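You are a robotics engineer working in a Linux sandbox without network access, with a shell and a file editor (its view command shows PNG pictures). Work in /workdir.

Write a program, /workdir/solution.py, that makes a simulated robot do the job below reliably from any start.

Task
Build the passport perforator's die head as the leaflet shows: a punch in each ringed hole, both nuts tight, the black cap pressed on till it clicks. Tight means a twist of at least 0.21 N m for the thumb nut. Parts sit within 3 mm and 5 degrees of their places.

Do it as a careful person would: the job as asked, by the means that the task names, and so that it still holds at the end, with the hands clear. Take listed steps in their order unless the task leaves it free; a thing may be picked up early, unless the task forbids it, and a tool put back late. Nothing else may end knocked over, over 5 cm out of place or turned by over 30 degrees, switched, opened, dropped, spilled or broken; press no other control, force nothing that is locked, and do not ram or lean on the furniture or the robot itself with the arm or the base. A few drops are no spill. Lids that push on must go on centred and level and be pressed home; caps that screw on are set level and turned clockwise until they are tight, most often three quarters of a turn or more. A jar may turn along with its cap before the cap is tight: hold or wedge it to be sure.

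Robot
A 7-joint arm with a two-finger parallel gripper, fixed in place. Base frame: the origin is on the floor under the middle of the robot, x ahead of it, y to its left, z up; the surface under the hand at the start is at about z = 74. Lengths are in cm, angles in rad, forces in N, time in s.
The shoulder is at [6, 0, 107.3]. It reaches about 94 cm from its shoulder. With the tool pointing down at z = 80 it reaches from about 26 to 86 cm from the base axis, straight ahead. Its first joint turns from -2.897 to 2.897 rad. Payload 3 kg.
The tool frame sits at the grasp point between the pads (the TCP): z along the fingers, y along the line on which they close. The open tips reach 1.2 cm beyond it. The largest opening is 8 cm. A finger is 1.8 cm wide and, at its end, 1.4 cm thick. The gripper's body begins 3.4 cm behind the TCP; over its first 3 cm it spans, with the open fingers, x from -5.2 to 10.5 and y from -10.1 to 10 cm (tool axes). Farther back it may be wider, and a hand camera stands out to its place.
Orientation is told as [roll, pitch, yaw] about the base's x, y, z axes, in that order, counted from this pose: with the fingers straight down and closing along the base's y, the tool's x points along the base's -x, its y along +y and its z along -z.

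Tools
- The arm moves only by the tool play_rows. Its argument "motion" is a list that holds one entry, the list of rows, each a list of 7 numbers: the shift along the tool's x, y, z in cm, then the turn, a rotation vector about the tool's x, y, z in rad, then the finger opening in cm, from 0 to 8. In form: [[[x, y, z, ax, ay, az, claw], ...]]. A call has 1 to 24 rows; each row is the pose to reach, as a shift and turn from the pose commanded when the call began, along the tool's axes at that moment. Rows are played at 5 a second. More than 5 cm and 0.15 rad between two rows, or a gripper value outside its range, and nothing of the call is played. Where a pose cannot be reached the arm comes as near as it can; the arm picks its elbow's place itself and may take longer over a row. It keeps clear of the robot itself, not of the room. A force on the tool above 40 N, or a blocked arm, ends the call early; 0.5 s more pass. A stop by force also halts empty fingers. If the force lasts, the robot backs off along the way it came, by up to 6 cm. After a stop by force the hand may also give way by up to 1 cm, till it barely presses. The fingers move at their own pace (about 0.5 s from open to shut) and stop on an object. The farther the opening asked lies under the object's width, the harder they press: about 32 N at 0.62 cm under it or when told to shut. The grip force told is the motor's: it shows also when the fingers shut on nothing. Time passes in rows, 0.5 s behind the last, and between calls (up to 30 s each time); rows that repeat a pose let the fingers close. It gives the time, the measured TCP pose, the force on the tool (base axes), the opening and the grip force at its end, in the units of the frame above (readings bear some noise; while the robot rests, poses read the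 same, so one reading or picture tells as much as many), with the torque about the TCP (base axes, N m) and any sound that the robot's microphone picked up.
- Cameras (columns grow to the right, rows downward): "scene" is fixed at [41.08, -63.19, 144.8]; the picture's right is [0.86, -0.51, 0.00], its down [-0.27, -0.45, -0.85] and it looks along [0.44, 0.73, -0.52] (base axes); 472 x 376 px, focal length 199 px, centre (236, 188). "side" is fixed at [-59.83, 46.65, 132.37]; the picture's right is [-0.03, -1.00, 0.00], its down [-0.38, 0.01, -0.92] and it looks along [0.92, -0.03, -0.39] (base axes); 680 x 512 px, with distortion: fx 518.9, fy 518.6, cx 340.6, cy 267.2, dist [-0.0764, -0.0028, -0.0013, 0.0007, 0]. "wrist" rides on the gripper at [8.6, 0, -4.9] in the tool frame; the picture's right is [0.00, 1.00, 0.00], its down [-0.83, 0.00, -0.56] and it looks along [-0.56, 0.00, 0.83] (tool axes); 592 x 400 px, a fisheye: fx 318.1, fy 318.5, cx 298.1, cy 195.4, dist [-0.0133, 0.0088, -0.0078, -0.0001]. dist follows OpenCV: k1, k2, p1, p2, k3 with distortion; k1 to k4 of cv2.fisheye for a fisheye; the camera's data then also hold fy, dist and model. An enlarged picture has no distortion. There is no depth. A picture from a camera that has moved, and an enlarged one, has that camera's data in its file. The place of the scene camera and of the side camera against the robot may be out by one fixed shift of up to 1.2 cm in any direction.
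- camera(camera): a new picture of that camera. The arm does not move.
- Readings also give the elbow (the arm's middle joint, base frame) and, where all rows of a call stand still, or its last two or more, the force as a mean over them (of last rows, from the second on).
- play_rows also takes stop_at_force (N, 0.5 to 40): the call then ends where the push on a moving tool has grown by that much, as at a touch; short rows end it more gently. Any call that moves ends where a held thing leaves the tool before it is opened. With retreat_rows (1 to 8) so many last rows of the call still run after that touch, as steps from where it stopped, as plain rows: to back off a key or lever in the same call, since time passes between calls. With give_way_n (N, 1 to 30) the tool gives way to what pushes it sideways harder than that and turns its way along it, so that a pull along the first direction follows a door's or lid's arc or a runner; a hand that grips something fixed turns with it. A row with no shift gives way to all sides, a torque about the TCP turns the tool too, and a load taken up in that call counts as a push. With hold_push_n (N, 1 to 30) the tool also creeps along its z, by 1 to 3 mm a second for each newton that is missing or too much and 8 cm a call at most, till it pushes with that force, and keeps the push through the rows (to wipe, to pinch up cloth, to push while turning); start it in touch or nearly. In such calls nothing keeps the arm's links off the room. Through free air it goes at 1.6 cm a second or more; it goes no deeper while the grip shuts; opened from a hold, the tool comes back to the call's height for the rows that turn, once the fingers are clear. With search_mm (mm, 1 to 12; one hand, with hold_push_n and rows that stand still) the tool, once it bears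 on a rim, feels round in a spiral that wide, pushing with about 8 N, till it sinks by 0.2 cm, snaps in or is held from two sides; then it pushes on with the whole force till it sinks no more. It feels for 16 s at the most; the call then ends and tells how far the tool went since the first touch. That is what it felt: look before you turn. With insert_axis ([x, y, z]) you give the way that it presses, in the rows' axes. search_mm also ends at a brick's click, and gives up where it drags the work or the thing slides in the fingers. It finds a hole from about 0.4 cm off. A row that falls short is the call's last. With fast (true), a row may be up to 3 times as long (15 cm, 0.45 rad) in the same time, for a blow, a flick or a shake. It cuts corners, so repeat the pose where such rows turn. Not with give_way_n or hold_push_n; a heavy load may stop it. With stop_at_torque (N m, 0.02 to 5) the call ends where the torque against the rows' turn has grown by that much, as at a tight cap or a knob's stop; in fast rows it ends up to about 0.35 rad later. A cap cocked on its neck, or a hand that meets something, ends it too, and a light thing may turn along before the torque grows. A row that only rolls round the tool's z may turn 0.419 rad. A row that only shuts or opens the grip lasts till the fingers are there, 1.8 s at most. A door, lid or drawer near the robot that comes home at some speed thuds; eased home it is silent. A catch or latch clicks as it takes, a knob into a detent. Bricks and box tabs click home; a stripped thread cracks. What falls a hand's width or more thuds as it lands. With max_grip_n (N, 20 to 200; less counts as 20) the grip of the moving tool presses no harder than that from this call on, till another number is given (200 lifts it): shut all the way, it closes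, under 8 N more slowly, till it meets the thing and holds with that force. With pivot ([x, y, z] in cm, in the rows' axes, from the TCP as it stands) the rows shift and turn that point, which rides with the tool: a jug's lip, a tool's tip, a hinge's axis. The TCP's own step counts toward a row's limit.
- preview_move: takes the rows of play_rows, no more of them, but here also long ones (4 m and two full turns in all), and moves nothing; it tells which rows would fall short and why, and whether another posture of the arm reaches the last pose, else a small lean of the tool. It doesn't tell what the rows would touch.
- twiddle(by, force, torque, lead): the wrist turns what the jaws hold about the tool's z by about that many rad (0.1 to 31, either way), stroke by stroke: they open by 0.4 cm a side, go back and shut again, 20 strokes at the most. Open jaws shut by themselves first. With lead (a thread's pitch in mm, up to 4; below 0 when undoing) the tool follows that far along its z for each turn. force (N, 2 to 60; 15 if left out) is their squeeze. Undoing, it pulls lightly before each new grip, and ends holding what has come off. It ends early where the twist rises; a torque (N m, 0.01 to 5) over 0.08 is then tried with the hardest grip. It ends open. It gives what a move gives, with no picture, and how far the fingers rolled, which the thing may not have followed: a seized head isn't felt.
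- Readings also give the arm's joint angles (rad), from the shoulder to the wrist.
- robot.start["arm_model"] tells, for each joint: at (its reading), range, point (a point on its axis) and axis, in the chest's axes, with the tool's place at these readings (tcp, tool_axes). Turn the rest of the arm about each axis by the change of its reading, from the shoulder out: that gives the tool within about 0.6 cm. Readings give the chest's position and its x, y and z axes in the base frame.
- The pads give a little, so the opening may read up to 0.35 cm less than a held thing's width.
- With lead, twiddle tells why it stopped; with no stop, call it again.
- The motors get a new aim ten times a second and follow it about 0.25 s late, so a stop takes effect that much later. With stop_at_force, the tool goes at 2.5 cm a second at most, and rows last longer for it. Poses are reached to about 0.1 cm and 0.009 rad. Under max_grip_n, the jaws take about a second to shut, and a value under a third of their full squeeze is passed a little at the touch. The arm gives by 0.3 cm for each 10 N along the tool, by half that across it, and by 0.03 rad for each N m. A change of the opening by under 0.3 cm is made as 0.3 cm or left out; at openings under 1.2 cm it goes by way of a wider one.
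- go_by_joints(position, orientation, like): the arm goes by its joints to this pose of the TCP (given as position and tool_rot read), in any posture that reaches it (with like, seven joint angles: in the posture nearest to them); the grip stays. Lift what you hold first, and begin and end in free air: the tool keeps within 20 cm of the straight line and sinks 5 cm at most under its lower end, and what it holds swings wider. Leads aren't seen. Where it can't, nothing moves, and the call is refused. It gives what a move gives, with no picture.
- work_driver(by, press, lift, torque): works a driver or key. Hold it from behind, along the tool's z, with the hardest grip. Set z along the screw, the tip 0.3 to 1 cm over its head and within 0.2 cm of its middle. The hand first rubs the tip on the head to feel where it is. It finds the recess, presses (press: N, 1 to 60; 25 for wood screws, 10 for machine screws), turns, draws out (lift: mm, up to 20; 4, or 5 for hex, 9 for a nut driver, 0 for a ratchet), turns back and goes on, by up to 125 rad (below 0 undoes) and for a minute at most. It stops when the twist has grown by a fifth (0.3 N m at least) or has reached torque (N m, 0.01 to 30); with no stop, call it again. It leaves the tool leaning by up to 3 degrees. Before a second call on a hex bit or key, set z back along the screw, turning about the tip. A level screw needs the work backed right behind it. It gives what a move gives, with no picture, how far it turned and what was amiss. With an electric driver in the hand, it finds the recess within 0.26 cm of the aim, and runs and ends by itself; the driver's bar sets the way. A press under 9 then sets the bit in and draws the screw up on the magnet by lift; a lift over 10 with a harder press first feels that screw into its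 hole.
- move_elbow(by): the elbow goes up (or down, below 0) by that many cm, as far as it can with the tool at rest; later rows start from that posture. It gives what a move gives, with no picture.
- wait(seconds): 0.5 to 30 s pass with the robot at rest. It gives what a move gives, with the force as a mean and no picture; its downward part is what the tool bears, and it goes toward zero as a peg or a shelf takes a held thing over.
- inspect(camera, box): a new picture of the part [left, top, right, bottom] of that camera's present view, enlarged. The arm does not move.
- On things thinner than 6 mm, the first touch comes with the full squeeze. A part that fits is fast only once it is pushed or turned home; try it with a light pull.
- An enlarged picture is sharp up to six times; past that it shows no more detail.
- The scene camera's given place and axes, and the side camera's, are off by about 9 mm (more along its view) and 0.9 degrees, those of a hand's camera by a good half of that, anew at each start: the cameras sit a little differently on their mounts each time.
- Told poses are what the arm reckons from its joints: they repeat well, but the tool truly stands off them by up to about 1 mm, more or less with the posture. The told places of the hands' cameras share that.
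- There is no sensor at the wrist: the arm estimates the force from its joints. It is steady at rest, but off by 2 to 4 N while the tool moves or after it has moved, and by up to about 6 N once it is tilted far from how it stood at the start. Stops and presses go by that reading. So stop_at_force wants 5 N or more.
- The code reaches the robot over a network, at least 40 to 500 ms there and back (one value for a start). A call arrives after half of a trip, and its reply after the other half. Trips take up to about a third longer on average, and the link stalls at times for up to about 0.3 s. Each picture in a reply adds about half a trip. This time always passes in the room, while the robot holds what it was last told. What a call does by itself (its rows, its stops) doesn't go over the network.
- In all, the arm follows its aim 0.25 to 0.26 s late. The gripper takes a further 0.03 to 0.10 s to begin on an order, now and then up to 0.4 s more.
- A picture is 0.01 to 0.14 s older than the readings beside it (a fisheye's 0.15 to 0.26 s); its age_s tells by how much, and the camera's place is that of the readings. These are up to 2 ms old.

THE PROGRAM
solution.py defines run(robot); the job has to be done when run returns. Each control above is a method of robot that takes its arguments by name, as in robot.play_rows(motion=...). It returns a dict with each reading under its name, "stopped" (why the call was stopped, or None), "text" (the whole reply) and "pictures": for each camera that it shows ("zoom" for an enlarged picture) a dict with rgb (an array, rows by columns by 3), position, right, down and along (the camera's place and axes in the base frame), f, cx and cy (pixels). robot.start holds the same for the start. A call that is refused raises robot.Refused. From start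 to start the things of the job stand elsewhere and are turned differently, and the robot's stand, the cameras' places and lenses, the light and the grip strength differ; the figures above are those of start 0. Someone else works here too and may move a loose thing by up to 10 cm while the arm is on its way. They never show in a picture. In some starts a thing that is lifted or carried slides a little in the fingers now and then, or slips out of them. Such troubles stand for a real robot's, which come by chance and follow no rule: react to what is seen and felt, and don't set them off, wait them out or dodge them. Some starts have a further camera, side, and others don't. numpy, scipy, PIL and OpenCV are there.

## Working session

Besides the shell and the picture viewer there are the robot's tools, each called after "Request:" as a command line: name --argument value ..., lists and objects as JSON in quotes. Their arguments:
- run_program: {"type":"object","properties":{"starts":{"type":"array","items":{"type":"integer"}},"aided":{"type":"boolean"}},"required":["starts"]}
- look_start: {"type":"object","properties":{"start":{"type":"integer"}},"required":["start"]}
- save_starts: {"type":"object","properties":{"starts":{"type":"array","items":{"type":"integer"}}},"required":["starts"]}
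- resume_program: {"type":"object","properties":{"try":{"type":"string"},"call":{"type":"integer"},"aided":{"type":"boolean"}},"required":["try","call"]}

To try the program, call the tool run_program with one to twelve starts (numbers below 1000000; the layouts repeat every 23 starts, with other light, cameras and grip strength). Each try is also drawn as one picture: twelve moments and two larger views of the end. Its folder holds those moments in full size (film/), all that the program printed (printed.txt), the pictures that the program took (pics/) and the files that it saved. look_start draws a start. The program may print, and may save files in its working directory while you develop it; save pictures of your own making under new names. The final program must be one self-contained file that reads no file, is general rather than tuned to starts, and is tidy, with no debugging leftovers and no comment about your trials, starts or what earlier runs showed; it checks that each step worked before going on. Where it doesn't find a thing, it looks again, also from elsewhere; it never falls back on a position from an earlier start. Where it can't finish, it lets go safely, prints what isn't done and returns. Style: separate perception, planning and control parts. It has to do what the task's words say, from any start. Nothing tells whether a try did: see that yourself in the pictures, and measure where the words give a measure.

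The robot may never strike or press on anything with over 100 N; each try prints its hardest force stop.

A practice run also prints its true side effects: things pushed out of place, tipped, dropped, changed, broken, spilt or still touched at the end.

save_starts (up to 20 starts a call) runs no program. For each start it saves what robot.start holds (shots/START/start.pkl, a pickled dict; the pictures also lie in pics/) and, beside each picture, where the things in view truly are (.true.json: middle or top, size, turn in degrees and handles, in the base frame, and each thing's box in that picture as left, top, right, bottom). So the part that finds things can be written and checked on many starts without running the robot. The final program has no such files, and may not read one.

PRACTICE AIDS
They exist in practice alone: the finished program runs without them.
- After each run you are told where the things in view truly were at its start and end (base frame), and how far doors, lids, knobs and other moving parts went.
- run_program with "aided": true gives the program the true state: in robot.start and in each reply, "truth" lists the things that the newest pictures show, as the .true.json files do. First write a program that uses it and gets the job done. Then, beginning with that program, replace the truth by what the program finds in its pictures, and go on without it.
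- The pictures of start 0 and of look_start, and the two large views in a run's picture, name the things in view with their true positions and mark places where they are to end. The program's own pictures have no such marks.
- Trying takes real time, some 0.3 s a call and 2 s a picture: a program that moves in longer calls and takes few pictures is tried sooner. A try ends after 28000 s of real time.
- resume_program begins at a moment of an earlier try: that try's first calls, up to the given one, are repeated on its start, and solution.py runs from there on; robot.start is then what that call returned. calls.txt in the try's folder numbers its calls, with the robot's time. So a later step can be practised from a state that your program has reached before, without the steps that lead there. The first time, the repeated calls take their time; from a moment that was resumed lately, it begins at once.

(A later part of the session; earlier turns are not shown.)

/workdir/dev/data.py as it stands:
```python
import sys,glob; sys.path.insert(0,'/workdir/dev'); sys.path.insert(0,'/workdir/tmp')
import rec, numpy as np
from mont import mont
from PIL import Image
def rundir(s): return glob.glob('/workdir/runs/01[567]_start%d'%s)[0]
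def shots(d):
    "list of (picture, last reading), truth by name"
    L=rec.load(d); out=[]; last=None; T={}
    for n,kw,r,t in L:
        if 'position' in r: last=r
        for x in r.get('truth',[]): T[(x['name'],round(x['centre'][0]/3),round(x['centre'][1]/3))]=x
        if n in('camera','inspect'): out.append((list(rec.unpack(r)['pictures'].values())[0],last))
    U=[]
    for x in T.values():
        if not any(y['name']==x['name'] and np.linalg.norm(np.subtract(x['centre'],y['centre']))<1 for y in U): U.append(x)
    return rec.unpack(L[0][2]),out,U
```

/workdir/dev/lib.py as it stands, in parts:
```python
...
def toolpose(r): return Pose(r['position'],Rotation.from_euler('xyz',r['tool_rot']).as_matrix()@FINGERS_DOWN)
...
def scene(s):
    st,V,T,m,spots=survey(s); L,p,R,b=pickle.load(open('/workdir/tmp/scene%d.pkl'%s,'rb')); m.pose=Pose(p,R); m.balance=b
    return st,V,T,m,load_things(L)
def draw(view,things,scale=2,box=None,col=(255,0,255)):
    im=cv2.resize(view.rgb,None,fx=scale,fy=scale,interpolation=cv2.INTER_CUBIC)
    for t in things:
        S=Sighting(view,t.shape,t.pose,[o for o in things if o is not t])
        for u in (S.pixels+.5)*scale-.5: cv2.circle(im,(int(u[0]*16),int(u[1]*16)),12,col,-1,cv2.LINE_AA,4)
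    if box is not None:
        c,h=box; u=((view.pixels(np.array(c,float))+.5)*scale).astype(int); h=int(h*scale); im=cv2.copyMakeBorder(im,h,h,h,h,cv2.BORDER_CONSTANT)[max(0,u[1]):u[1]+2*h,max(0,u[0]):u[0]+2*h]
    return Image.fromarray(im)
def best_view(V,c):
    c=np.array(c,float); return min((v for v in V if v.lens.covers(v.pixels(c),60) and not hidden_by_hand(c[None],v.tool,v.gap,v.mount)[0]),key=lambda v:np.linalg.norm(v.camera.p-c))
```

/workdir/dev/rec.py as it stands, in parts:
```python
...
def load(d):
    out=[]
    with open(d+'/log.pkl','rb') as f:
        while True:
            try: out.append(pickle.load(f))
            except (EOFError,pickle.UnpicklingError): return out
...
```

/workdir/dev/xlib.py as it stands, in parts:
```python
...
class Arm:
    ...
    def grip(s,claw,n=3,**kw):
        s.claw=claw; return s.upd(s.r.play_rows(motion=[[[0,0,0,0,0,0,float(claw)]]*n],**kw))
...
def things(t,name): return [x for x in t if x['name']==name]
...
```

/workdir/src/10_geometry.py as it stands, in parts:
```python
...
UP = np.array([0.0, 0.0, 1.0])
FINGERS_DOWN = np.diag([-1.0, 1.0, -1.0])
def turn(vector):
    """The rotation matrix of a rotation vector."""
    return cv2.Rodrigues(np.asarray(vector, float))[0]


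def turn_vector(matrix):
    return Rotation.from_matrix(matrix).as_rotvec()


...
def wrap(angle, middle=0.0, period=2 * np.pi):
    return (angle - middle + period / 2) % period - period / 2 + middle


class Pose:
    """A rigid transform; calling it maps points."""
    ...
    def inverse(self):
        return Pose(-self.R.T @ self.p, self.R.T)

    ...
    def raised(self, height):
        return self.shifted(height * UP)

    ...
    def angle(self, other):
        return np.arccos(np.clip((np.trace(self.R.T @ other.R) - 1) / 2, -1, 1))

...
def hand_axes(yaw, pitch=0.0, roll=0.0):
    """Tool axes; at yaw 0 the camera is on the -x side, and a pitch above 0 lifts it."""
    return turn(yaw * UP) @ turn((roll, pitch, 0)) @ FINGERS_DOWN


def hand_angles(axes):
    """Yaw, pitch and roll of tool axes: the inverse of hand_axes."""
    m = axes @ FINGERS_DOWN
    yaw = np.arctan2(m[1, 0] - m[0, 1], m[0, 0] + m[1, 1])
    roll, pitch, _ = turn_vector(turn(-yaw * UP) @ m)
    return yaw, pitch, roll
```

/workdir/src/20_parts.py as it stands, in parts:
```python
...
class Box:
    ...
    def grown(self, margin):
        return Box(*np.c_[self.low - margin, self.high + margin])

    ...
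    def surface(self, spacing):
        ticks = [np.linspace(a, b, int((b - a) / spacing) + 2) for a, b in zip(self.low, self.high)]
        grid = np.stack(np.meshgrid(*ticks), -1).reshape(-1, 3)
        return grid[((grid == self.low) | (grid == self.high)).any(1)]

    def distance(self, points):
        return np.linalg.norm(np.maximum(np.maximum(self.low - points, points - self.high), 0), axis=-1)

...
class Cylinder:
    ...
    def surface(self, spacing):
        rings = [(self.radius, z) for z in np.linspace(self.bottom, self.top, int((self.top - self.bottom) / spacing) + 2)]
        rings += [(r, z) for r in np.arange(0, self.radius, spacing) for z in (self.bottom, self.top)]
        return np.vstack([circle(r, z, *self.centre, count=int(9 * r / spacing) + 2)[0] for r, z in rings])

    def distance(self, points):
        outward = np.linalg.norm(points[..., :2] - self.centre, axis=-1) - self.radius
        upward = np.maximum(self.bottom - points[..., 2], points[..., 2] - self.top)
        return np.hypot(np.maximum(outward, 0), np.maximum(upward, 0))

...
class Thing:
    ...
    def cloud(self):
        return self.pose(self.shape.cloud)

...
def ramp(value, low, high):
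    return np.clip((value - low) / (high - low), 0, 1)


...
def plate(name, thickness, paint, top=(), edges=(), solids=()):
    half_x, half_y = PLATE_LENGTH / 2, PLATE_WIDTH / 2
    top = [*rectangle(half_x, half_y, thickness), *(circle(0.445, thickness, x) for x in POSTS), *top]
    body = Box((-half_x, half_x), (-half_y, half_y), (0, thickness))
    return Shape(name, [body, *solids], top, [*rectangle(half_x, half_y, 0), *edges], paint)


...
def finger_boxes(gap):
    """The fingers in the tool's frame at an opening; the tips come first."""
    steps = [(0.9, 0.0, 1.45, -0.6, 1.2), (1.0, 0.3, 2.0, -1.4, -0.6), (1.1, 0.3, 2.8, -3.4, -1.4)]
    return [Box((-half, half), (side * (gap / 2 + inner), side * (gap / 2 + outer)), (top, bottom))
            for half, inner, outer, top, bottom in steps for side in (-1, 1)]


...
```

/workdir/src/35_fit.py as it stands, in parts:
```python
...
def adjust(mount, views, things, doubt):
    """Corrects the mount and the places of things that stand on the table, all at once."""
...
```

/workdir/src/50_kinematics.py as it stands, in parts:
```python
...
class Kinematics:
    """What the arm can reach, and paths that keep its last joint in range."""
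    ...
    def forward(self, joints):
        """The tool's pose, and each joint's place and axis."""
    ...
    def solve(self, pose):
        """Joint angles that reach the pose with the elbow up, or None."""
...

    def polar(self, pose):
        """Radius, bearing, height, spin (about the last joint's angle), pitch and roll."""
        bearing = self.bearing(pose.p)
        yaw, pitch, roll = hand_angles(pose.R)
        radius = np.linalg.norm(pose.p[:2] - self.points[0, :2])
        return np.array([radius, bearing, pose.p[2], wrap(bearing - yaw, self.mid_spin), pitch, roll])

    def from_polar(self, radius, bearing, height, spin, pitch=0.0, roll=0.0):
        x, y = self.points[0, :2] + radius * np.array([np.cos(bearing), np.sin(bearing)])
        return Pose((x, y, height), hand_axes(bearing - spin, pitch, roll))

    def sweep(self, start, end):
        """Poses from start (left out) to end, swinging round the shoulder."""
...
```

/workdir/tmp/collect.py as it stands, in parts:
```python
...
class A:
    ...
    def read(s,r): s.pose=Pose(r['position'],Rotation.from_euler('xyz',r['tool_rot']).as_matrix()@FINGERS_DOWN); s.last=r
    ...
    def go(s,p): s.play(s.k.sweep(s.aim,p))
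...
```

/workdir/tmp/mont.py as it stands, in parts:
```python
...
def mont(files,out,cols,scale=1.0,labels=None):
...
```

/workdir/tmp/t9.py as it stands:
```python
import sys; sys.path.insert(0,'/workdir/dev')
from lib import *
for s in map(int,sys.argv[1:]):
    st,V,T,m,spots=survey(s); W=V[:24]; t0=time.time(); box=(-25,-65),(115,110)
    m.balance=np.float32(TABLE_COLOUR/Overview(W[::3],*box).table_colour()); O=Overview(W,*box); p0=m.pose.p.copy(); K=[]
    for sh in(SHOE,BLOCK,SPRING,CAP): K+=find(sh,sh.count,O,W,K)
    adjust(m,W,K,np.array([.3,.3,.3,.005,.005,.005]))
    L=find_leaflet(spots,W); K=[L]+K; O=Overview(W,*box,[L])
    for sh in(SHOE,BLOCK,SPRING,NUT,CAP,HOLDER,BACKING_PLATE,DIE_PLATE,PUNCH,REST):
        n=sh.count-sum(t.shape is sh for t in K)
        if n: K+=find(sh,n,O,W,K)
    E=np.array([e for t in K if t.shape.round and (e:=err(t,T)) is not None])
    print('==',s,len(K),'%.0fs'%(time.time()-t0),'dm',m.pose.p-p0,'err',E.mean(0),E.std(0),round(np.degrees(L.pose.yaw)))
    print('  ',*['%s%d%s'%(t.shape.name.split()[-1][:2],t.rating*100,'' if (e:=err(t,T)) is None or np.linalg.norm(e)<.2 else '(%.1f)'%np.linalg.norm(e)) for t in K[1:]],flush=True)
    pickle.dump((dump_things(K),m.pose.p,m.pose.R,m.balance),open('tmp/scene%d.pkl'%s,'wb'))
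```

```bash
cd /workdir
cat > src/55_plan.py <<'EOF'
@dataclass
class Seat:
    """Where a part goes on its base, how far over that it begins to engage and from how high it may drop home."""
    shape: Shape
    base: Shape
    place: tuple
    entry: float
    drop: float

    def pose(self, base):
        return base.pose @ Pose(self.place)


ASSEMBLY = [[Seat(DIE_PLATE, SHOE, (0, 0, 1.8), 7.2, 0.9)],
            [Seat(SPRING, SHOE, (x, 0, 2.4), 6.6, 2.4) for x in POSTS],
            [Seat(HOLDER, SHOE, (0, 0, 4.9), 4.1, 0.6)],
            [Seat(PUNCH, HOLDER, (x, y, -1.8), 2.8, 1.5) for x, y in RINGED_HOLES],
            [Seat(BACKING_PLATE, SHOE, (0, 0, 6.9), 2.1, 0.15)],
            [Seat(NUT, SHOE, (x, 0, 8.25), 0.75, 0.0) for x in POSTS],
            [Seat(CAP, BACKING_PLATE, (0, 0, 0.7), 1.0, 0.0)]]
ROUND_GRIPS = {SPRING: (1.9, 2.0), PUNCH: (3.3, 1.3), NUT: (1.05, 2.8), CAP: (1.05, 2.8), BACKING_PLATE: (1.15, 1.6)}
REVERSIBLE = (SPRING, DIE_PLATE)
FINGER_ROOM = 1.0


@dataclass
class Grasp:
    """A hand pose at a part, and the part's width there."""
    tool: Pose
    width: float


@dataclass
class Load:
    """A part in the hand; the grip is its pose in the tool's frame."""
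    thing: Thing
    grip: Pose
    width: float


@dataclass
class Placing:
    """A pose for the load, and how far over it the fingers have to let go."""
    goal: Pose
    drop: float


def cheapest(options, further_cost):
    """Of (cost, option) pairs, the best with the further cost added, and its whole cost."""
    best, least = None, np.inf
    for cost, option in sorted(options, key=lambda pair: pair[0]):
        if cost >= least:
            break
        cost += further_cost(option)
        if cost < least:
            best, least = option, cost
    return best, least


def spun(pose, shape):
    """The poses that look the same as this one."""
    return [pose @ Pose.level(0, 0, 0, yaw) for yaw in np.linspace(0, 2 * np.pi, 36 if shape.round else 2, endpoint=False)]


def round_grasps(thing):
    """Grasps across a round part or shank, with their costs."""
    height, width = ROUND_GRIPS[thing.shape]
    first = np.arctan2(thing.pose.R[2, 1], thing.pose.R[2, 0])
    pitches = [0, *np.outer([0.15, 0.3, 0.45, 0.6, 0.75, 0.9, 1.2, 1.57, 2.0, 2.35], [-1, 1]).ravel()]
    for yaw, pitch in itertools.product(first + np.arange(24) * np.pi / 12, pitches):
        axes = hand_axes(yaw, pitch)
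        for depth in (0.4, 0.6, 0.8, 0.95):
            yield 2.5 * abs(pitch) + depth, Grasp(thing.pose @ Pose(height * UP - depth * axes[:, 2], axes), width)


def flat_grasps(thing):
    """Grasps across a plate's width, with their costs; the hand may be more upright than the plate."""
    thickness = thing.shape.solids[0].high[2]
    slant = np.arcsin(thing.pose.R[2, 1])
    rolls = (0, -slant / 2, -slant) if abs(slant) > 0.03 else (0,)
    for end, pitch, roll in itertools.product((0, np.pi), np.arange(-0.6, 0.61, 0.15), rolls):
        axes = turn((roll, 0, 0)) @ hand_axes(end, pitch)
        tips = 1.2 * np.cos(pitch) + 0.9 * abs(np.sin(pitch)) - PLATE_WIDTH / 2 * abs(np.sin(roll))
        for along, bite in itertools.product(np.arange(-6.5, 6.6, 0.5), {thickness - 0.13, 0.47, 0.33}):
            cost = 2.5 * abs(pitch) + 4 * abs(roll) + 0.12 * along ** 2 + 0.6 / bite
            yield cost, Grasp(thing.pose @ Pose((along, 0, thickness - bite + tips), axes), PLATE_WIDTH)


class Planner:
    """Finds hand poses and paths that the arm reaches and that keep clear of the given things."""

    HOVER = 6.0
    BODY = [box.grown(0.25) for box in HAND_BOXES]
    ALL_OF_HAND = Box((-9, 15), (-14, 14), (-30, 4.5))

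    def __init__(self, kinematics, things, start):
        self.kinematics, self.start = kinematics, start
        self.leaflets = [thing for thing in things if thing.shape is LEAFLET]
        clouds = [thing.cloud() for thing in things]
        self.points = np.vstack(clouds)
        self.margins = np.concatenate([np.full(len(cloud), 0.9 * (thing.shape is LEAFLET)) for thing, cloud in zip(things, clouds)])

    def clearance(self, tool, gap):
        """The least room between the hand and any thing, up to 3 cm."""
        local = (self.points - tool.p) @ tool.R
        near = ((local > self.ALL_OF_HAND.low) & (local < self.ALL_OF_HAND.high)).all(1)
        local, margins = local[near], self.margins[near]
        return min((box.distance(local) - margins).min(initial=3.0) for box in finger_boxes(gap) + self.BODY)

    def load_clearance(self, tool, load):
        local = (tool @ load.grip).inverse()(self.points)
        near = (abs(local) < load.thing.shape.radius + 7).all(1)
        return min((solid.distance(local[near]) - self.margins[near]).min(initial=3.0) for solid in load.thing.shape.solids)

    def height(self, tool, gap, load=None):
        """How far the hand, with its load if given, is over the table."""
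        corners = [box.corners() for box in finger_boxes(gap)[:2] + self.BODY]
        if load:
            corners.append(load.grip(load.thing.shape.bounds.corners()))
        return (np.vstack(corners) @ tool.R[2]).min() + tool.p[2] - TABLE

    def strain(self, tool):
        """A cost for the arm's posture; infinite where it doesn't reach or comes near the leaflet."""
        joints = self.kinematics.solve(tool) if tool.R[2, 2] < -0.55 else None
        if joints is None:
            return np.inf
        forearm = np.linspace(*self.kinematics.forward(joints)[1][[3, 5]], 6)
        if any(LEAFLET.solids[0].distance(leaflet.pose.inverse()(forearm)).min() < 8 for leaflet in self.leaflets):
            return np.inf
        return 0.8 * ramp(joints[3], 0.95, self.kinematics.ELBOW_BEND) + 0.5 * ramp(abs(joints[[2, 4]]).max(), 0.5, 2.0)

    def travel(self, tool):
        return 0.06 * abs(self.kinematics.polar(tool)[3] - self.kinematics.polar(self.start)[3])

    def descent_cost(self, tool, gap, rise):
        """A cost for coming straight down to a pose; infinite where that can't be done."""
        if tool.R[2, 2] > -0.55 or self.height(tool, gap) < 0.1:
            return np.inf
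        room = 3.0
        for lift in (0, 0.7, *np.arange(1.5, rise + 1.5, 1.5)):
            room = min(room, self.clearance(tool.raised(lift), gap))
            if room < 0.14:
                return np.inf
        cost = 0.25 / min(room, 0.8) - 0.25 / 0.8 + self.travel(tool) + self.strain(tool)
        return cost + self.strain(tool.raised(rise)) / 2 if cost < np.inf else cost

    def grasp(self, thing, use_cost):
        """The best grasp, or None; use_cost rates a grasp for what follows. The thing is no obstacle here."""
        sides = [thing]
        if thing.shape in REVERSIBLE:
            sides.append(Thing(thing.shape, thing.pose @ Pose(thing.shape.height * UP, turn((np.pi, 0, 0)))))
        sides = [side for side in sides if side.pose.R[2, 2] > -0.5 or len(sides) == 1]
        options = [option for side in sides if side.shape in ROUND_GRIPS for option in round_grasps(side)]
        options += [option for side in sides if side.shape in PLATES for option in flat_grasps(side)]

        def further_cost(grasp):
            if not self.leaves_room(thing, grasp):
                return np.inf
            cost = self.descent_cost(grasp.tool, grasp.width + FINGER_ROOM, self.HOVER)
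            return cost + use_cost(grasp) if cost < np.inf else cost

        return cheapest(options, further_cost)

    def leaves_room(self, thing, grasp):
        """Whether the open hand stays clear of the very thing that it is to take."""
        if grasp.tool.R[2, 2] > -0.55:
            return False
        local = (grasp.tool.inverse() @ thing.pose)(thing.shape.cloud)
        return all(box.distance(local).min() > 0.12 for box in finger_boxes(grasp.width + FINGER_ROOM)[:2] + self.BODY[:4])

    def placing(self, load, goals, entry, most_drop):
        """The best way to bring the load straight down to one of the goals, or None; and its cost."""
        back = load.grip.inverse()
        options = [(0.5 * drop + self.travel(goal @ back), Placing(goal, drop))
                   for goal in goals for drop in np.arange(0, most_drop + 0.01, 0.15)]
        return cheapest(options, lambda placing: self.descent_cost((placing.goal @ back).raised(placing.drop),
                                                                   load.width + FINGER_ROOM, entry - placing.drop + 2.5))

    def route(self, end, gap, load=None):
        """Poses from the start to the end, over or round everything; or None."""
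        first, last = self.kinematics.polar(self.start), self.kinematics.polar(end)
        lowest = max(pose.p[2] + 5.0 - self.height(pose, gap, load) for pose in (self.start, end))
        level, widest = max(first[2], last[2], lowest), max(first[0], last[0])

        def room(pose):
            return min(self.clearance(pose, gap), self.load_clearance(pose, load) if load else 3.0)

        def passable(pose):
            needed = min(2.2, *(0.8 * end_room + 0.25 * pose.distance(near) for near, end_room in ends))
            return room(pose) >= needed and self.height(pose, gap, load) > 0.5

        ends = [(pose, min(room(pose), 1.0) - 0.1) for pose in (self.start, end)]
        detours = sorted(itertools.product((0, 2, 5, 9, 15, 24), (0, 6, 13, 21, 30)), key=sum)
        for rise, pull in detours:
            vias = [self.kinematics.from_polar(min(radius, max(widest - pull, 38)), bearing, level + rise, *angles)
                    for radius, bearing, _, *angles in (first, last)]
            stops = [self.start, *vias, end]
            path = [pose for a, b in zip(stops, stops[1:]) for pose in self.kinematics.sweep(a, b) + [b]
                    if a.distance(b) + a.angle(b) > 0.01] or [end]
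            if all(map(passable, path)) and all(self.strain(pose) < np.inf for pose in vias + path[1::3]):
                return path
        return None
EOF
cat > tmp/p1.py <<'EOF'
import sys; sys.path.insert(0,'/workdir/dev')
from lib import *
def sim(s):
    st,V,T,m,K=scene(s); k=Kinematics(st); here=toolpose(st); out=[]; t0=time.time(); fixed=[]
    for step in ASSEMBLY:
        for seat in step:
            base=next(t for t in K if t.shape is seat.base); loose=[t for t in K if t.shape is seat.shape and t not in fixed]
            if not loose: out.append('MISSING'); continue
            th=min(loose,key=lambda t:t.pose.distance(base.pose)); P=Planner(k,[t for t in K if t is not th],here); goals=spun(seat.pose(base),seat.shape)
            def use(g):
                c=P.placing(Load(th,g.tool.inverse()@th.pose,g.width),goals[::1 if len(goals)==2 else 3],seat.entry,seat.drop)[1]; return min(c,4)
            g,c=P.grasp(th,use); n=th.shape.name[:2]
            if g is None: out.append(n+':NOGRASP'); th.pose=goals[0]; fixed.append(th); continue
            L=Load(th,g.tool.inverse()@th.pose,g.width); loc=th.pose.inverse()@g.tool; y,p,r=hand_angles(loc.R)
            r1=Planner(k,K,here).route(g.tool.raised(6),g.width+1); P.start=g.tool.raised(6)
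            pl,c2=P.placing(L,goals,seat.entry,seat.drop)
            d='%s:%.1f'%(n,c)+('[x%.1f z%.2f p%.2f r%.2f w%.1f]'%(loc.p[0],loc.p[2],p,r,g.width) if th.shape in PLATES else '[p%.2f]'%p if abs(p)>.01 else '')+('' if r1 else 'NOROUTE')
            if pl is None: d+='STAGE'; th.pose=goals[0]
            else:
                here=(pl.goal@L.grip.inverse()).raised(seat.entry+2); r2=P.route(here,g.width,L); th.pose=pl.goal
                d+=('d%.1f'%pl.drop if pl.drop else '')+('' if r2 else 'NOROUTE2')
            if seat.shape is NUT: th.pose=th.pose.raised(-.75)
            out.append(d); fixed.append(th)
    print(s,'%.0fs'%(time.time()-t0),*out,flush=True)
for s in map(int,sys.argv[1:]): sim(s)
EOF
export OMP_NUM_THREADS=1 OPENBLAS_NUM_THREADS=1; timeout 550 python tmp/p1.py 0 1
```

```text
0 439s di:2.4[x1.0 z1.47 p0.00 r-0.00 w5.6]d0.3 sp:1.3d1.6 sp:1.3d1.6 pu:0.9[x0.5 z1.33 p0.00 r0.00 w5.6] pu:1.0d0.9 pu:1.0d0.9 pu:1.2d0.9 pu:1.0d1.1 pu:1.1d1.1 pu:1.1d0.9 pu:1.0d0.9 pu:2.8[p-0.45]d0.9 ba:NOGRASP th:0.4 th:0.8[p-0.15] ca:0.7
```

```bash
cd /workdir; python - <<'EOF'
s=open('src/55_plan.py').read()
a=s.index('class Planner:'); b=s.index('    def strain(')
s=s[:a]+'''def box_gaps(boxes, points):
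    """The distance of each point (a column) from the nearest box."""
    squares = [(np.maximum(np.maximum(box.low[:, None] - points, points - box.high[:, None]), 0) ** 2).sum(0) for box in boxes]
    return np.sqrt(np.min(squares, axis=0))


class Planner:
    """Finds hand poses and paths that the arm reaches and that keep clear of the given things."""

    HOVER = 6.0
    BODY = [box.grown(0.25) for box in HAND_BOXES]
    SHUT_FINGER = finger_boxes(0)[1::2]
    CORNERS = np.vstack([box.corners() for box in BODY])

    def __init__(self, kinematics, things, start):
        self.kinematics, self.start = kinematics, start
        self.leaflets = [thing for thing in things if thing.shape is LEAFLET]
        clouds = [thing.cloud() for thing in things] + [leaflet.pose(LEAFLET.bounds.grown(0.9).surface(1.2)) for leaflet in self.leaflets]
        self.points = np.ascontiguousarray(np.vstack(clouds).T)

    def clearance(self, tool, gap, enough):
        """The least room between the hand and any thing, as far as it is less than enough."""
        x, y, z = local = tool.R.T @ (self.points - tool.p[:, None])
        np.abs(y, out=y)
        by_body = (z < enough - 3.1) & (y < enough + 10.7) & (x > -5.8 - enough) & (x < enough + 11.7)
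        by_fingers = (z < enough + 1.2) & (y < enough + gap / 2 + 2.8) & (abs(x) < enough + 1.1)
        return min(box_gaps(self.BODY, local[:, by_body]).min(initial=enough),
                   box_gaps(self.SHUT_FINGER, local[:, by_fingers] - [[0], [gap / 2], [0]]).min(initial=enough))

    def load_clearance(self, tool, load, enough):
        local = (tool @ load.grip).inverse()(self.points.T)
        near = local[abs(local).max(1) < load.thing.shape.radius + load.thing.shape.height + enough]
        return min(solid.distance(near).min(initial=enough) for solid in load.thing.shape.solids)

    def height(self, tool, gap, load=None):
        """How far the hand, with its load if given, is over the table."""
        x, y, z = abs(tool.R[2])
        lowest = min((self.CORNERS @ tool.R[2]).min(), -0.9 * x - (gap / 2 + 1.45) * y - 1.2 * z)
        if load:
            lowest = min(lowest, (load.grip(load.thing.shape.cloud) @ tool.R[2]).min())
        return tool.p[2] + lowest - TABLE

'''+s[b:]
a=s.index('    def travel('); 
s=s[:a]+'''    def travel(self, tool):
        return 0.06 * abs(self.kinematics.spin(tool) - self.kinematics.spin(self.start))

    def descent_cost(self, tool, gap, rise):
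        """A cost for coming straight down to a pose; infinite where that can't be done."""
        if self.height(tool, gap) < 0.1 or (room := self.clearance(tool, gap, 0.8)) < 0.14:
            return np.inf
        room = min(room, self.clearance(tool.raised(1.2), gap, 0.8))
        if room < 0.14 or (strain := self.strain(tool)) == np.inf:
            return np.inf
        return 0.25 / room - 0.25 / 0.8 + strain + self.strain(tool.raised(rise)) / 2

    def grasp(self, thing, use_cost):
        """The best grasp, or None, and its cost; use_cost rates a load for what follows."""
        options = [*(round_grasps(thing) if thing.shape in ROUND_GRIPS else ()), *(flat_grasps(thing) if thing.shape in PLATES else ())]
        options = [(cost + self.travel(grasp.tool), grasp) for cost, grasp in options if grasp.tool.R[2, 2] < -self.LEAST_DOWN]
        uses = {}

        def further_cost(grasp):
            grip = grasp.tool.inverse() @ thing.pose
            gap = grasp.width + FINGER_ROOM
            cost = self.descent_cost(grasp.tool, gap, self.HOVER)
            if cost == np.inf or box_gaps(finger_boxes(gap)[:2] + self.BODY[:4], grip(thing.shape.cloud).T).min() < 0.12:
                return np.inf
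            kind = tuple(np.round([*grip.p, *grip.R[:, 2], 0 if thing.shape.round else grip.R[0, 0]], 2))
            if kind not in uses:
                uses[kind] = use_cost(Load(thing, grip, grasp.width))
            return cost + uses[kind]

        return cheapest(options, further_cost)

    def placing(self, load, goals, entry, most_drop):
        """The best way to bring the load straight down to one of the goals, or None, and its cost."""
        back = load.grip.inverse()
        travels = [(self.travel(goal @ back), goal) for goal in goals if (goal @ back).R[2, 2] < -self.LEAST_DOWN]
        options = [(0.5 * drop + travel, Placing(goal, drop)) for travel, goal in travels for drop in np.arange(0, most_drop + 0.01, 0.15)]
        return cheapest(options, lambda placing: self.descent_cost((placing.goal @ back).raised(placing.drop),
                                                                   load.width + FINGER_ROOM, entry - placing.drop + 2.5))

'''+s[s.index('    def route('):]
s=s.replace("    HOVER = 6.0\n","    HOVER = 6.0\n    LEAST_DOWN = 0.55\n")
s=s.replace("joints = self.kinematics.solve(tool) if tool.R[2, 2] < -0.55 else None","joints = self.kinematics.solve(tool)")
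s=s.replace("min(self.clearance(pose, gap), self.load_clearance(pose, load) if load else 3.0)","min(self.clearance(pose, gap, 2.2), self.load_clearance(pose, load, 2.2) if load else 2.2)")
s=s.replace("        if cost >= least:\n","        if cost > least - 0.15:\n")
s=s.replace("for depth in (0.4, 0.6, 0.8, 0.95):","for depth in (0.4, 0.6, 0.85, 1.1):")
open('src/55_plan.py','w').write(s)
s=open('src/50_kinematics.py').read()
s=s.replace('''    def polar(self, pose):
        """Radius, bearing, height, spin (about the last joint's angle), pitch and roll."""
        bearing = self.bearing(pose.p)
        yaw, pitch, roll = hand_angles(pose.R)
        radius = np.linalg.norm(pose.p[:2] - self.points[0, :2])
        return np.array([radius, bearing, pose.p[2], wrap(bearing - yaw, self.mid_spin), pitch, roll])
''','''    def spin(self, pose):
        """About the last joint's angle."""
        return wrap(self.bearing(pose.p) - hand_yaw(pose.R), self.mid_spin)

    def polar(self, pose):
        """Radius, bearing, height, spin, pitch and roll."""
        radius = np.linalg.norm(pose.p[:2] - self.points[0, :2])
        return np.array([radius, self.bearing(pose.p), pose.p[2], self.spin(pose), *hand_angles(pose.R)[1:]])
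''')
open('src/50_kinematics.py','w').write(s)
s=open('src/10_geometry.py').read()
s=s[:s.index('def hand_angles')]+'''def hand_yaw(axes):
    return np.arctan2(-axes[1, 0] - axes[0, 1], axes[1, 1] - axes[0, 0])


def hand_angles(axes):
    """Yaw, pitch and roll of tool axes: the inverse of hand_axes."""
    yaw = hand_yaw(axes)
    roll, pitch, _ = turn_vector(turn(-yaw * UP) @ axes @ FINGERS_DOWN)
    return yaw, pitch, roll
'''
open('src/10_geometry.py','w').write(s)
s=open('tmp/p1.py').read()
s=s.replace("c=P.placing(Load(th,g.tool.inverse()@th.pose,g.width),","c=P.placing(g,")
open('tmp/p1.py','w').write(s)
EOF
export OMP_NUM_THREADS=1 OPENBLAS_NUM_THREADS=1; timeout 250 python -m cProfile -s cumtime tmp/p1.py 0 | head -40
```

```text
0 16s di:2.4[x1.0 z1.47 p0.00 r-0.00 w5.6]d0.3 sp:1.4d1.5 sp:1.3d1.5 pu:0.9[x0.5 z1.33 p0.00 r0.00 w5.6] pu:1.0d0.9 pu:1.0d0.9 pu:1.6[p0.15]d0.9 pu:1.0d0.9 pu:1.0d0.9 pu:1.7d0.6 pu:1.0d0.9 pu:2.7[p-0.45]d1.3 ba:2.5[x0.0 z2.20 p-0.30 r0.00 w1.6] th:0.4 th:0.8[p-0.15] ca:0.7
         15577270 function calls (15560123 primitive calls) in 16.616 seconds

   Ordered by: cumulative time

   ncalls  tottime  percall  cumtime  percall filename:lineno(function)
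    557/1    0.005    0.000   16.621   16.621 {built-in method builtins.exec}
        1    0.000    0.000   16.621   16.621 p1.py:1(<module>)
        1    0.015    0.015   16.051   16.051 p1.py:3(sim)
   149/32    0.017    0.000   14.514    0.454 55_plan.py:48(cheapest)
    14650    0.035    0.000   14.143    0.001 55_plan.py:145(descent_cost)
       16    0.033    0.002   13.769    0.861 55_plan.py:154(grasp)
     3403    0.018    0.000   13.147    0.004 55_plan.py:160(further_cost)
     7044    0.071    0.000   11.424    0.002 55_plan.py:132(strain)
     7044    1.380    0.000   10.501    0.001 50_kinematics.py:35(solve)
      133    0.013    0.000    6.915    0.052 55_plan.py:173(placing)
    11247    0.018    0.000    6.857    0.001 55_plan.py:178(<lambda>)
      117    0.003    0.000    5.554    0.047 p1.py:10(use)
    53328    2.233    0.000    4.784    0.000 50_kinematics.py:24(forward)
    19045    1.311    0.000    2.903    0.000 55_plan.py:110(clearance)
   444421    2.232    0.000    2.232    0.000 {Rodrigues}
   397090    0.177    0.000    2.051    0.000 10_geometry.py:19(turn)
    39113    0.882    0.000    1.550    0.000 55_plan.py:89(box_gaps)
    41278    0.410    0.000    1.427    0.000 numeric.py:1556(cross)
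       73    0.003    0.000    1.112    0.015 __init__.py:1(<module>)
   123834    0.249    0.000    0.921    0.000 numeric.py:1482(moveaxis)
    82556    0.354    0.000    0.912    0.000 _linalg.py:382(solve)
   408435    0.840    0.000    0.840    0.000 {method 'reduce' of 'numpy.ufunc' objects}
     7420    0.031    0.000    0.781    0.000 50_kinematics.py:63(polar)
     7436    0.041    0.000    0.665    0.000 10_geometry.py:99(hand_angles)
       32    0.002    0.000    0.663    0.021 55_plan.py:181(route)
    669/1    0.003    0.000    0.569    0.569 <frozen importlib._bootstrap>:1349(_find_and_load)
    667/1    0.002    0.000    0.569    0.569 <frozen importlib._bootstrap>:1304(_find_and_load_unlocked)
    639/1    0.002    0.000    0.569    0.569 <frozen importlib._bootstrap>:911(_load_unlocked)
    523/1    0.001    0.000    0.569    0.569 <frozen importlib._bootstrap_external>:1017(exec_module)
   1584/3    0.007    0.000    0.569    0.190 <frozen importlib._bootstrap>:480(_call_with_frames_removed)
        1    0.001    0.001    0.568    0.568 lib.py:1(<module>)
   247668    0.359    0.000    0.567    0.000 numeric.py:1420(normalize_axis_tuple)
      194    0.000    0.000    0.564    0.003 {built-in method builtins.all}
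     7436    0.177    0.000    0.563    0.000 10_geometry.py:24(turn_vector)
```

```bash
cd /workdir; export OMP_NUM_THREADS=1 OPENBLAS_NUM_THREADS=1; (timeout 570 python tmp/p1.py $(seq 1 11) > tmp/o1 2>&1 & timeout 570 python tmp/p1.py $(seq 12 22) > tmp/o2 2>&1; wait); cat tmp/o1 tmp/o2 | sed 's/ r-\?0.00//g; s/ p-\?0.00//g; s/ w5.6//g; s/pu:1.[0-2]d0.9 //g; s/sp:1.[2-5]d1.5 //g'
```

```text
1 12s di:6.5[x0.0 z0.50 r-0.30]STAGE pu:2.4[x-3.5 z1.33] pu:1.7d0.6 pu:2.7[p0.45]d0.9 ba:0.9[x-0.0 z2.00 w1.6] th:0.4 th:0.4 ca:0.8
2 9s di:3.1[x2.5 z1.33]d0.4 pu:0.8[x-0.0 z1.33] pu:1.7d0.6 pu:1.2d0.8 ba:0.9[x-0.0 z2.00 w1.6] th:1.0[p-0.15] th:0.4 ca:0.8
3 10s di:2.0[x-1.0 z1.33]d0.4 pu:2.2[x2.0 z1.54 p0.30] pu:1.0d0.8 pu:3.7[p0.60]d1.3 ba:1.6[x-0.0 z2.24 p-0.15 w1.6] th:0.4 th:0.4 ca:0.7
4 9s di:2.4[x-1.0 z1.47]d0.3 sp:1.6d1.3 pu:0.8[x-0.5 z1.33] pu:1.7d0.6 pu:1.5[p-0.15]d0.9 pu:1.6[p0.15]d0.8 ba:0.9[x-0.0 z2.00 w1.6] th:0.4 th:0.4 ca:0.8
5 10s di:1.8[x1.0 z1.33]d0.4 sp:2.3[p-0.30]d1.3 pu:2.8[x-1.0 z2.00 p-0.45] pu:1.7d0.6 pu:1.4d0.8 ba:1.0[x-0.0 z2.00 w1.6] th:0.4 th:0.4 ca:1.4[p-0.15]
6 10s di:7.4[x1.5 z0.72 r0.27]STAGE sp:2.8[p0.45]d1.3 pu:1.4[x2.0 z1.33] pu:1.1d0.8 pu:1.4d0.8 ba:2.9[x-0.3 z2.20 p-0.30 w1.6] th:0.4 th:0.4 ca:0.8
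7 12s di:1.9[x-1.0 z1.33]d0.4 pu:1.5[x0.0 z1.73] pu:1.5[p-0.15]d0.9 pu:1.7d0.6 pu:3.2[p0.45]d1.1 ba:0.9[x-0.0 z2.00 w1.6] th:0.4 th:0.4 ca:0.8
8 8s di:7.3[x-0.0 z0.53 r0.34]STAGE pu:0.8[x-0.0 z1.33] pu:1.5[p0.15]d0.9 pu:4.9[p-0.60]d0.8 ba:0.9[x0.0 z2.00 w1.6] th:0.6 th:0.5 ca:0.8
9 10s di:8.0[x-1.5 z1.63 p-0.60]STAGE sp:2.2[p-0.30]d1.5 pu:1.0[x-1.0 z1.33] pu:1.7d0.6 pu:1.2d0.8 ba:0.9[x0.0 z2.00 w1.6] th:0.4 MISSING ca:0.8
10 8s di:3.3[x3.0 z1.45 p0.15]d0.4 pu:0.8[x0.0 z1.33] pu:3.3[p-0.45]d0.8 ba:1.7[x-0.1 z2.24 p0.15 w1.6] th:0.4 th:0.4 ca:0.9
11 7s di:1.9[x-1.0 z1.33]d0.4 pu:0.7[x-0.0 z1.33] pu:1.6[p-0.15]d0.9 pu:1.4d0.8 ba:1.0[x-0.0 z2.00 w1.6] th:0.5 th:0.4 ca:NOGRASP
12 15s di:3.0[x2.5 z1.33]d0.4 pu:0.7[x0.0 z1.33] pu:1.5[p0.15]d0.9 pu:2.3[p0.30]d1.1 pu:1.0NOROUTEd0.9NOROUTE2 pu:1.2d0.8 ba:NOGRASP th:0.6 th:0.4 ca:0.7
13 11s di:4.2[x-1.5 z1.07 r-0.14]d0.9 sp:2.4[p-0.30]NOROUTEd1.5NOROUTE2 pu:1.4[x2.0 z1.33] pu:1.7d0.6 pu:1.2d0.8 ba:2.1[x-0.3 z2.20 p-0.30 w1.6] th:0.4 th:0.4 ca:0.8
14 13s di:2.8[x2.5 z1.33]d0.4 pu:0.8[x0.0 z1.33] pu:2.7[p-0.45]d1.2 pu:2.2[p-0.30]d1.1 pu:1.2d0.8 ba:NOGRASP th:2.9[p0.30] th:0.4 ca:0.8
15 8s di:1.9[x-1.0 z1.33]d0.4 pu:1.0[x1.5 z1.33] pu:1.7d0.6 pu:1.2d0.8 ba:0.9[x-0.0 z2.00 w1.6] th:0.4 th:0.4 ca:0.8
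16 11s di:1.9[x-1.0 z1.33]d0.4 pu:0.8[x0.0 z1.33] pu:1.7d0.6 pu:1.7d0.6 pu:1.8[p-0.15]d0.9 pu:1.4d0.8 ba:1.6[x-0.0 z2.00 w1.6] th:0.4 th:0.4 ca:1.8[p0.15]
17 9s di:2.7[x-1.0 z1.33]d0.4 pu:0.8[x0.0 z1.33] pu:1.4d0.1 pu:1.7d0.6 pu:1.2d0.8 ba:1.2[x0.0 z2.00 w1.6] th:0.4 th:0.4 ca:0.8
18 14s di:3.7[x-2.0 z1.45 p-0.15]d0.9 pu:0.8[x0.0 z1.33] pu:1.7d0.6 pu:2.0[p-0.30]d1.2 pu:1.4d0.9 pu:1.4d0.8 ba:2.7[x-0.3 z2.20 p-0.30 w1.6] th:0.4 th:0.4 ca:0.8
19 11s di:2.3[x-1.0 z1.47]d0.3 pu:0.8[x0.0 z1.33] pu:1.7d0.6 pu:1.2d0.8 ba:2.7[x-0.1 z2.20 p-0.30 w1.6] th:0.4 th:0.4 ca:2.5[p0.30]
20 10s di:2.8[x-2.0 z1.47]d0.3 pu:0.7[x0.0 z1.33] pu:1.6[p-0.15]d0.9 pu:1.7d0.6 pu:1.2d0.8 ba:0.9[x0.0 z2.00 w1.6] th:0.4 th:2.9[p0.60] ca:0.8
21 10s di:NOGRASP pu:0.8[x0.0 z1.33] pu:1.7d0.6 pu:1.7d0.6 pu:1.3d0.8 ba:0.9[x-0.0 z2.00 w1.6] th:0.4 th:1.2[p-0.15] ca:0.8
22 12s di:6.5[x0.0 z0.58 r0.27]STAGE pu:0.8[x0.0 z1.33] pu:2.0[p-0.30]d1.1 pu:3.0[p0.45]d1.1 ba:1.2[x0.0 z2.00 w1.6]NOROUTE2 th:0.4 MISSING ca:0.8
```

```bash
cd /workdir; cat > tmp/p2.py <<'EOF'
import sys; sys.path.insert(0,'/workdir/dev')
from lib import *
ims=[]
for s,sh in((11,CAP),(12,BACKING_PLATE),(14,BACKING_PLATE),(21,DIE_PLATE),(1,DIE_PLATE),(6,DIE_PLATE),(8,DIE_PLATE),(22,DIE_PLATE)):
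    st,V,T,m,K=scene(s); k=Kinematics(st); th=next(t for t in K if t.shape is sh); L=K[0]
    print(s,sh.name,th.pose.p,'r',k.polar(th.pose)[:2],'yaw',th.pose.yaw,'slope x,y',th.pose.R[2,:2],'in leaflet',L.pose.inverse()(th.pose.p))
    if sh is DIE_PLATE:
        R=next(t for t in K if t.shape is REST); c=th.pose(np.array([[8.3,2.8,0],[8.3,-2.8,0],[-8.3,-2.8,0],[-8.3,2.8,0]])); print(R.pose.inverse()(c).round(2).tolist())
    ims.append(draw(best_view(V[:24],th.middle),K,1.6,(th.middle,140)))
mont(ims,'tmp/a.png',4,1.0)
EOF
python tmp/p2.py
```

```text
11 cap [77.694 48.973 74.   ] r [86.837  0.599] yaw 9.578174225014478e-06 slope x,y [0. 0.] in leaflet [25.403  2.979  1.72 ]
12 backing plate [15.423 84.089 74.714] r [84.604  1.459] yaw 0.4176160992128538 slope x,y [-0.002 -0.272] in leaflet [-38.31   -2.322  -0.516]
14 backing plate [83.986 37.706 74.258] r [86.633  0.45 ] yaw 0.5213576867793258 slope x,y [-0.021 -0.001] in leaflet [-32.574   2.399   1.682]
21 die plate [14.521 43.812 74.766] r [44.634  1.378] yaw 2.489292487011069 slope x,y [ 0.003 -0.288] in leaflet [-27.192 -27.224 -14.834]
[[9.09, 17.33, -0.02], [9.04, 11.96, 1.6], [-7.56, 12.1, 1.55], [-7.51, 17.46, -0.07]]
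1 die plate [ 7.473 54.047 74.851] r [54.075  1.544] yaw 0.7473099952385759 slope x,y [-0.001  0.297] in leaflet [-14.211 -28.798 -15.643]
[[-6.23, 7.38, 1.68], [-11.58, 7.53, 0.01], [-11.1, 24.12, 0.03], [-5.75, 23.97, 1.69]]
6 die plate [10.782 62.763 74.678] r [62.944  1.495] yaw 1.7688700606631675 slope x,y [-0.004 -0.267] in leaflet [-33.458 -25.694 -14.052]
[[17.67, 11.56, -0.11], [14.75, 7.02, 1.39], [0.8, 16.02, 1.46], [3.72, 20.56, -0.03]]
8 die plate [19.703 45.192 74.875] r [47.227  1.276] yaw 1.508937857613987 slope x,y [-0.002 -0.336] in leaflet [-33.179 -25.092 -13.477]
[[1.37, 12.34, -0.08], [-1.82, 8.14, 1.8], [-15.02, 18.2, 1.83], [-11.83, 22.4, -0.05]]
22 die plate [39.514 28.974 74.753] r [44.301  0.713] yaw 1.1775148944285398 slope x,y [ 0.003 -0.267] in leaflet [ -7.516 -24.333 -13.179]
[[-16.66, 0.47, 0.03], [-20.82, -2.97, 1.53], [-31.4, 9.82, 1.48], [-27.24, 13.26, -0.02]]
```

View /workdir/tmp/a.png

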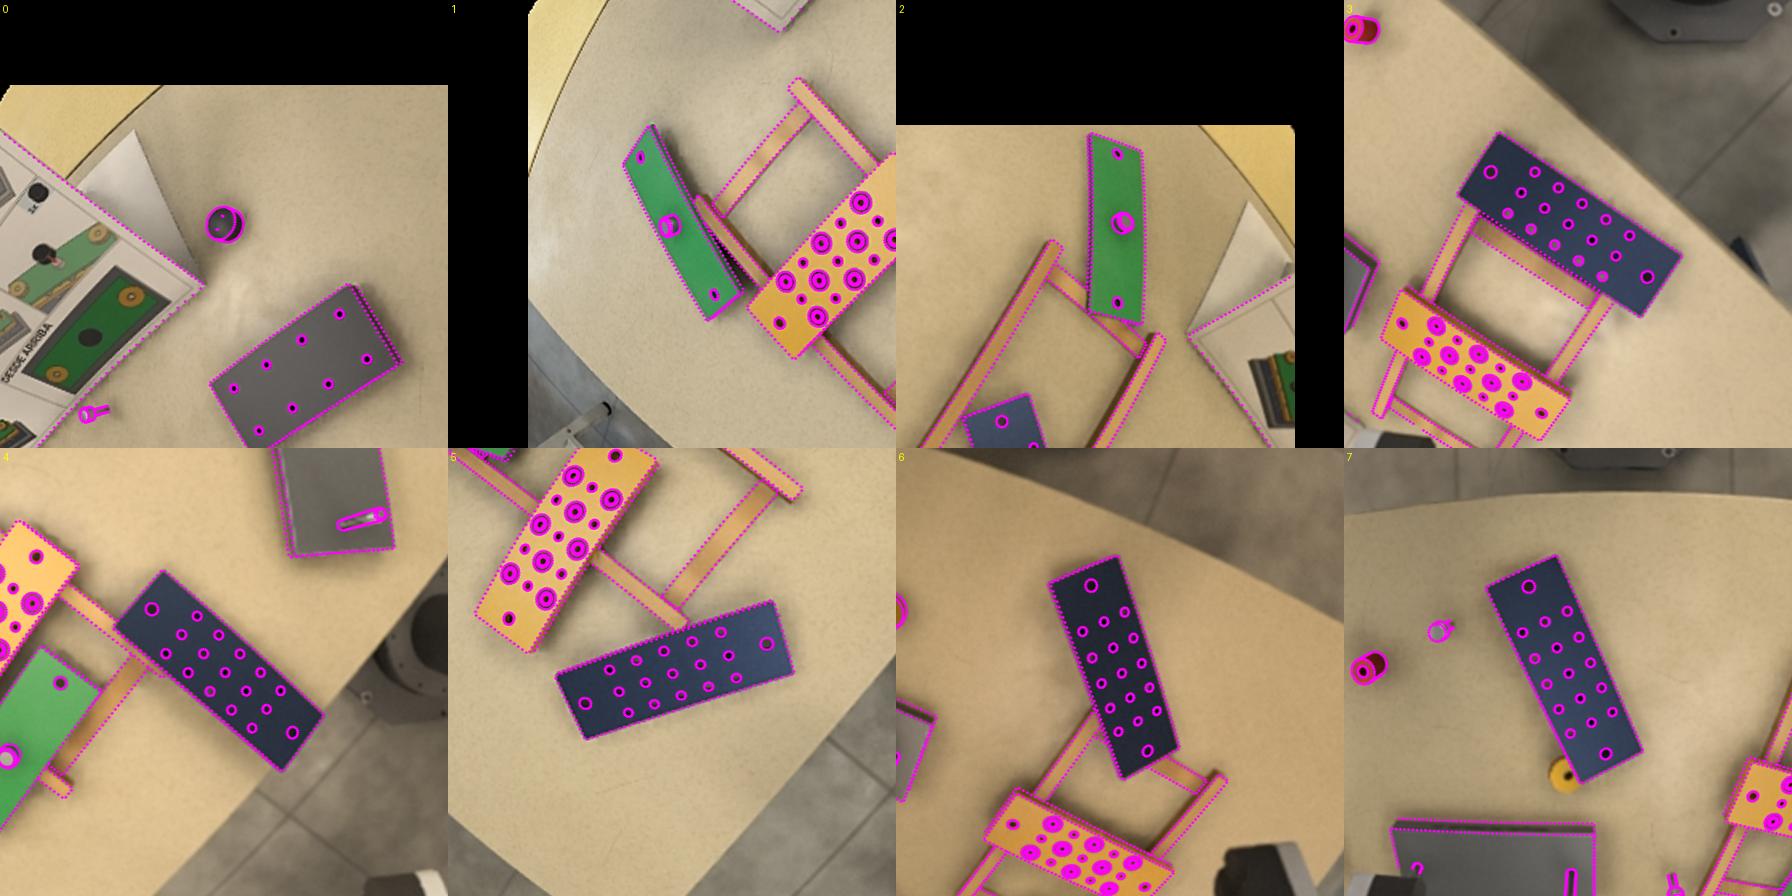

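```bash
cd /workdir; python - <<'EOF'
s=open('src/55_plan.py').read()
s=s.replace('''        for depth in (0.4, 0.6, 0.85, 1.1):
            yield 2.5 * abs(pitch) + depth, Grasp(thing.pose @ Pose(height * UP - depth * axes[:, 2], axes), width)
''','''        for depth, aside in itertools.product((0.4, 0.6, 0.85, 1.1), (0, 0.5) if 0.2 < abs(pitch) < 0.8 else (0,)):
            on_pad = np.array([-aside * np.sign(axes[2, 0]), 0, depth])
            yield 2.5 * abs(pitch) + depth + 2 * aside, Grasp(thing.pose @ Pose(height * UP - axes @ on_pad, axes), width)
''')
s=s.replace("rolls = (0, -slant / 2, -slant) if abs(slant) > 0.03 else (0,)","rolls = np.linspace(0, -slant, int(abs(slant) / 0.045) + 1)")
s=s.replace("{thickness - 0.13, 0.47, 0.33}","{thickness - 0.13, 0.47, 0.36, 0.27}").replace("np.arange(-0.6, 0.61, 0.15)","np.arange(-0.75, 0.76, 0.15)")
s=s.replace("LEAFLET.bounds.grown(0.9)","LEAFLET.bounds.grown(0.4)")
open('src/55_plan.py','w').write(s)
EOF
export OMP_NUM_THREADS=1 OPENBLAS_NUM_THREADS=1; (timeout 570 python tmp/p1.py 11 12 13 1 6 > tmp/o1 2>&1 & timeout 570 python tmp/p1.py 14 21 22 8 9 > tmp/o2 2>&1; wait); cat tmp/o1 tmp/o2 | sed 's/ r-\?0.00//g; s/ p-\?0.00//g; s/ w5.6//g; s/pu:1.[0-2]d0.9 //g; s/sp:1.[2-5]d1.5 //g'
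```

```text
11 8s di:1.9[x-1.0 z1.33]d0.4 pu:0.7[x-0.0 z1.33] pu:1.6[p-0.15]d0.9 pu:1.4d0.8 ba:1.0[x-0.0 z2.00 w1.6] th:0.5 th:0.4 ca:NOGRASP
12 17s di:3.0[x2.5 z1.33]d0.4 pu:0.7[x0.0 z1.33] pu:1.5[p0.15]d0.9 pu:2.3[p0.30]d1.1 pu:1.0NOROUTEd0.9NOROUTE2 pu:1.2d0.8 ba:4.3[x-0.1 z2.34 p0.60 w1.6] th:0.5 th:0.4 ca:0.7
13 11s di:3.3[x1.0 z1.40 r0.05]d0.6 sp:2.1[p-0.30]d1.5 pu:1.4[x2.0 z1.33] pu:1.7d0.6 pu:1.2d0.8 ba:2.1[x-0.3 z2.20 p-0.30 w1.6] th:0.4 th:0.4 ca:0.8
1 17s di:6.5[x0.0 z0.50 r-0.30]STAGE pu:2.4[x-3.5 z1.33] pu:1.7d0.6 pu:2.7[p0.45]d0.9 ba:0.9[x-0.0 z2.00 w1.6] th:0.4 th:0.4 ca:0.8
6 12s di:7.3[x1.5 z0.69 r0.27]STAGE sp:2.5[p-0.30]d1.3 pu:1.3[x2.0 z1.33] pu:1.1d0.8 pu:1.4d0.8 ba:2.9[x-0.3 z2.20 p-0.30 w1.6] th:0.4 th:0.4 ca:0.8
14 15s di:2.8[x2.5 z1.33]d0.4 pu:0.8[x0.0 z1.33] pu:1.5[p0.15]d0.9 pu:2.5[p-0.45]d1.2 pu:2.2[p-0.30]d1.1 pu:1.2d0.8 ba:4.4[x-0.2 z2.34 p0.60 w1.6] th:2.1[p0.30] th:0.4 ca:0.8
21 10s di:NOGRASP pu:0.8[x0.0 z1.33] pu:1.7d0.6 pu:1.7d0.6 pu:1.3d0.8 ba:1.0[x-0.0 z2.00 w1.6] th:0.4 th:1.2[p-0.15] ca:0.8
22 18s di:6.5[x0.0 z0.58 r0.27]STAGE pu:0.8[x0.0 z1.33] pu:2.0[p-0.15]d0.9 pu:3.0[p0.45]d1.1 ba:1.2[x0.0 z2.00 w1.6] th:0.4 MISSING ca:0.8
8 11s di:7.1[x0.0 z0.50 r0.34]STAGE pu:0.8[x-0.0 z1.33] pu:1.5[p0.15]d0.9 pu:4.9[p-0.60]d0.8 ba:0.9[x0.0 z2.00 w1.6] th:0.6 th:0.5 ca:0.8
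9 12s di:8.0[x-1.0 z1.62 p0.75]STAGE sp:2.2[p-0.30]d1.5 pu:1.0[x-1.0 z1.33] pu:1.7d0.6 pu:1.2d0.8 ba:0.9[x0.0 z2.00 w1.6] th:0.4 MISSING ca:0.8
```

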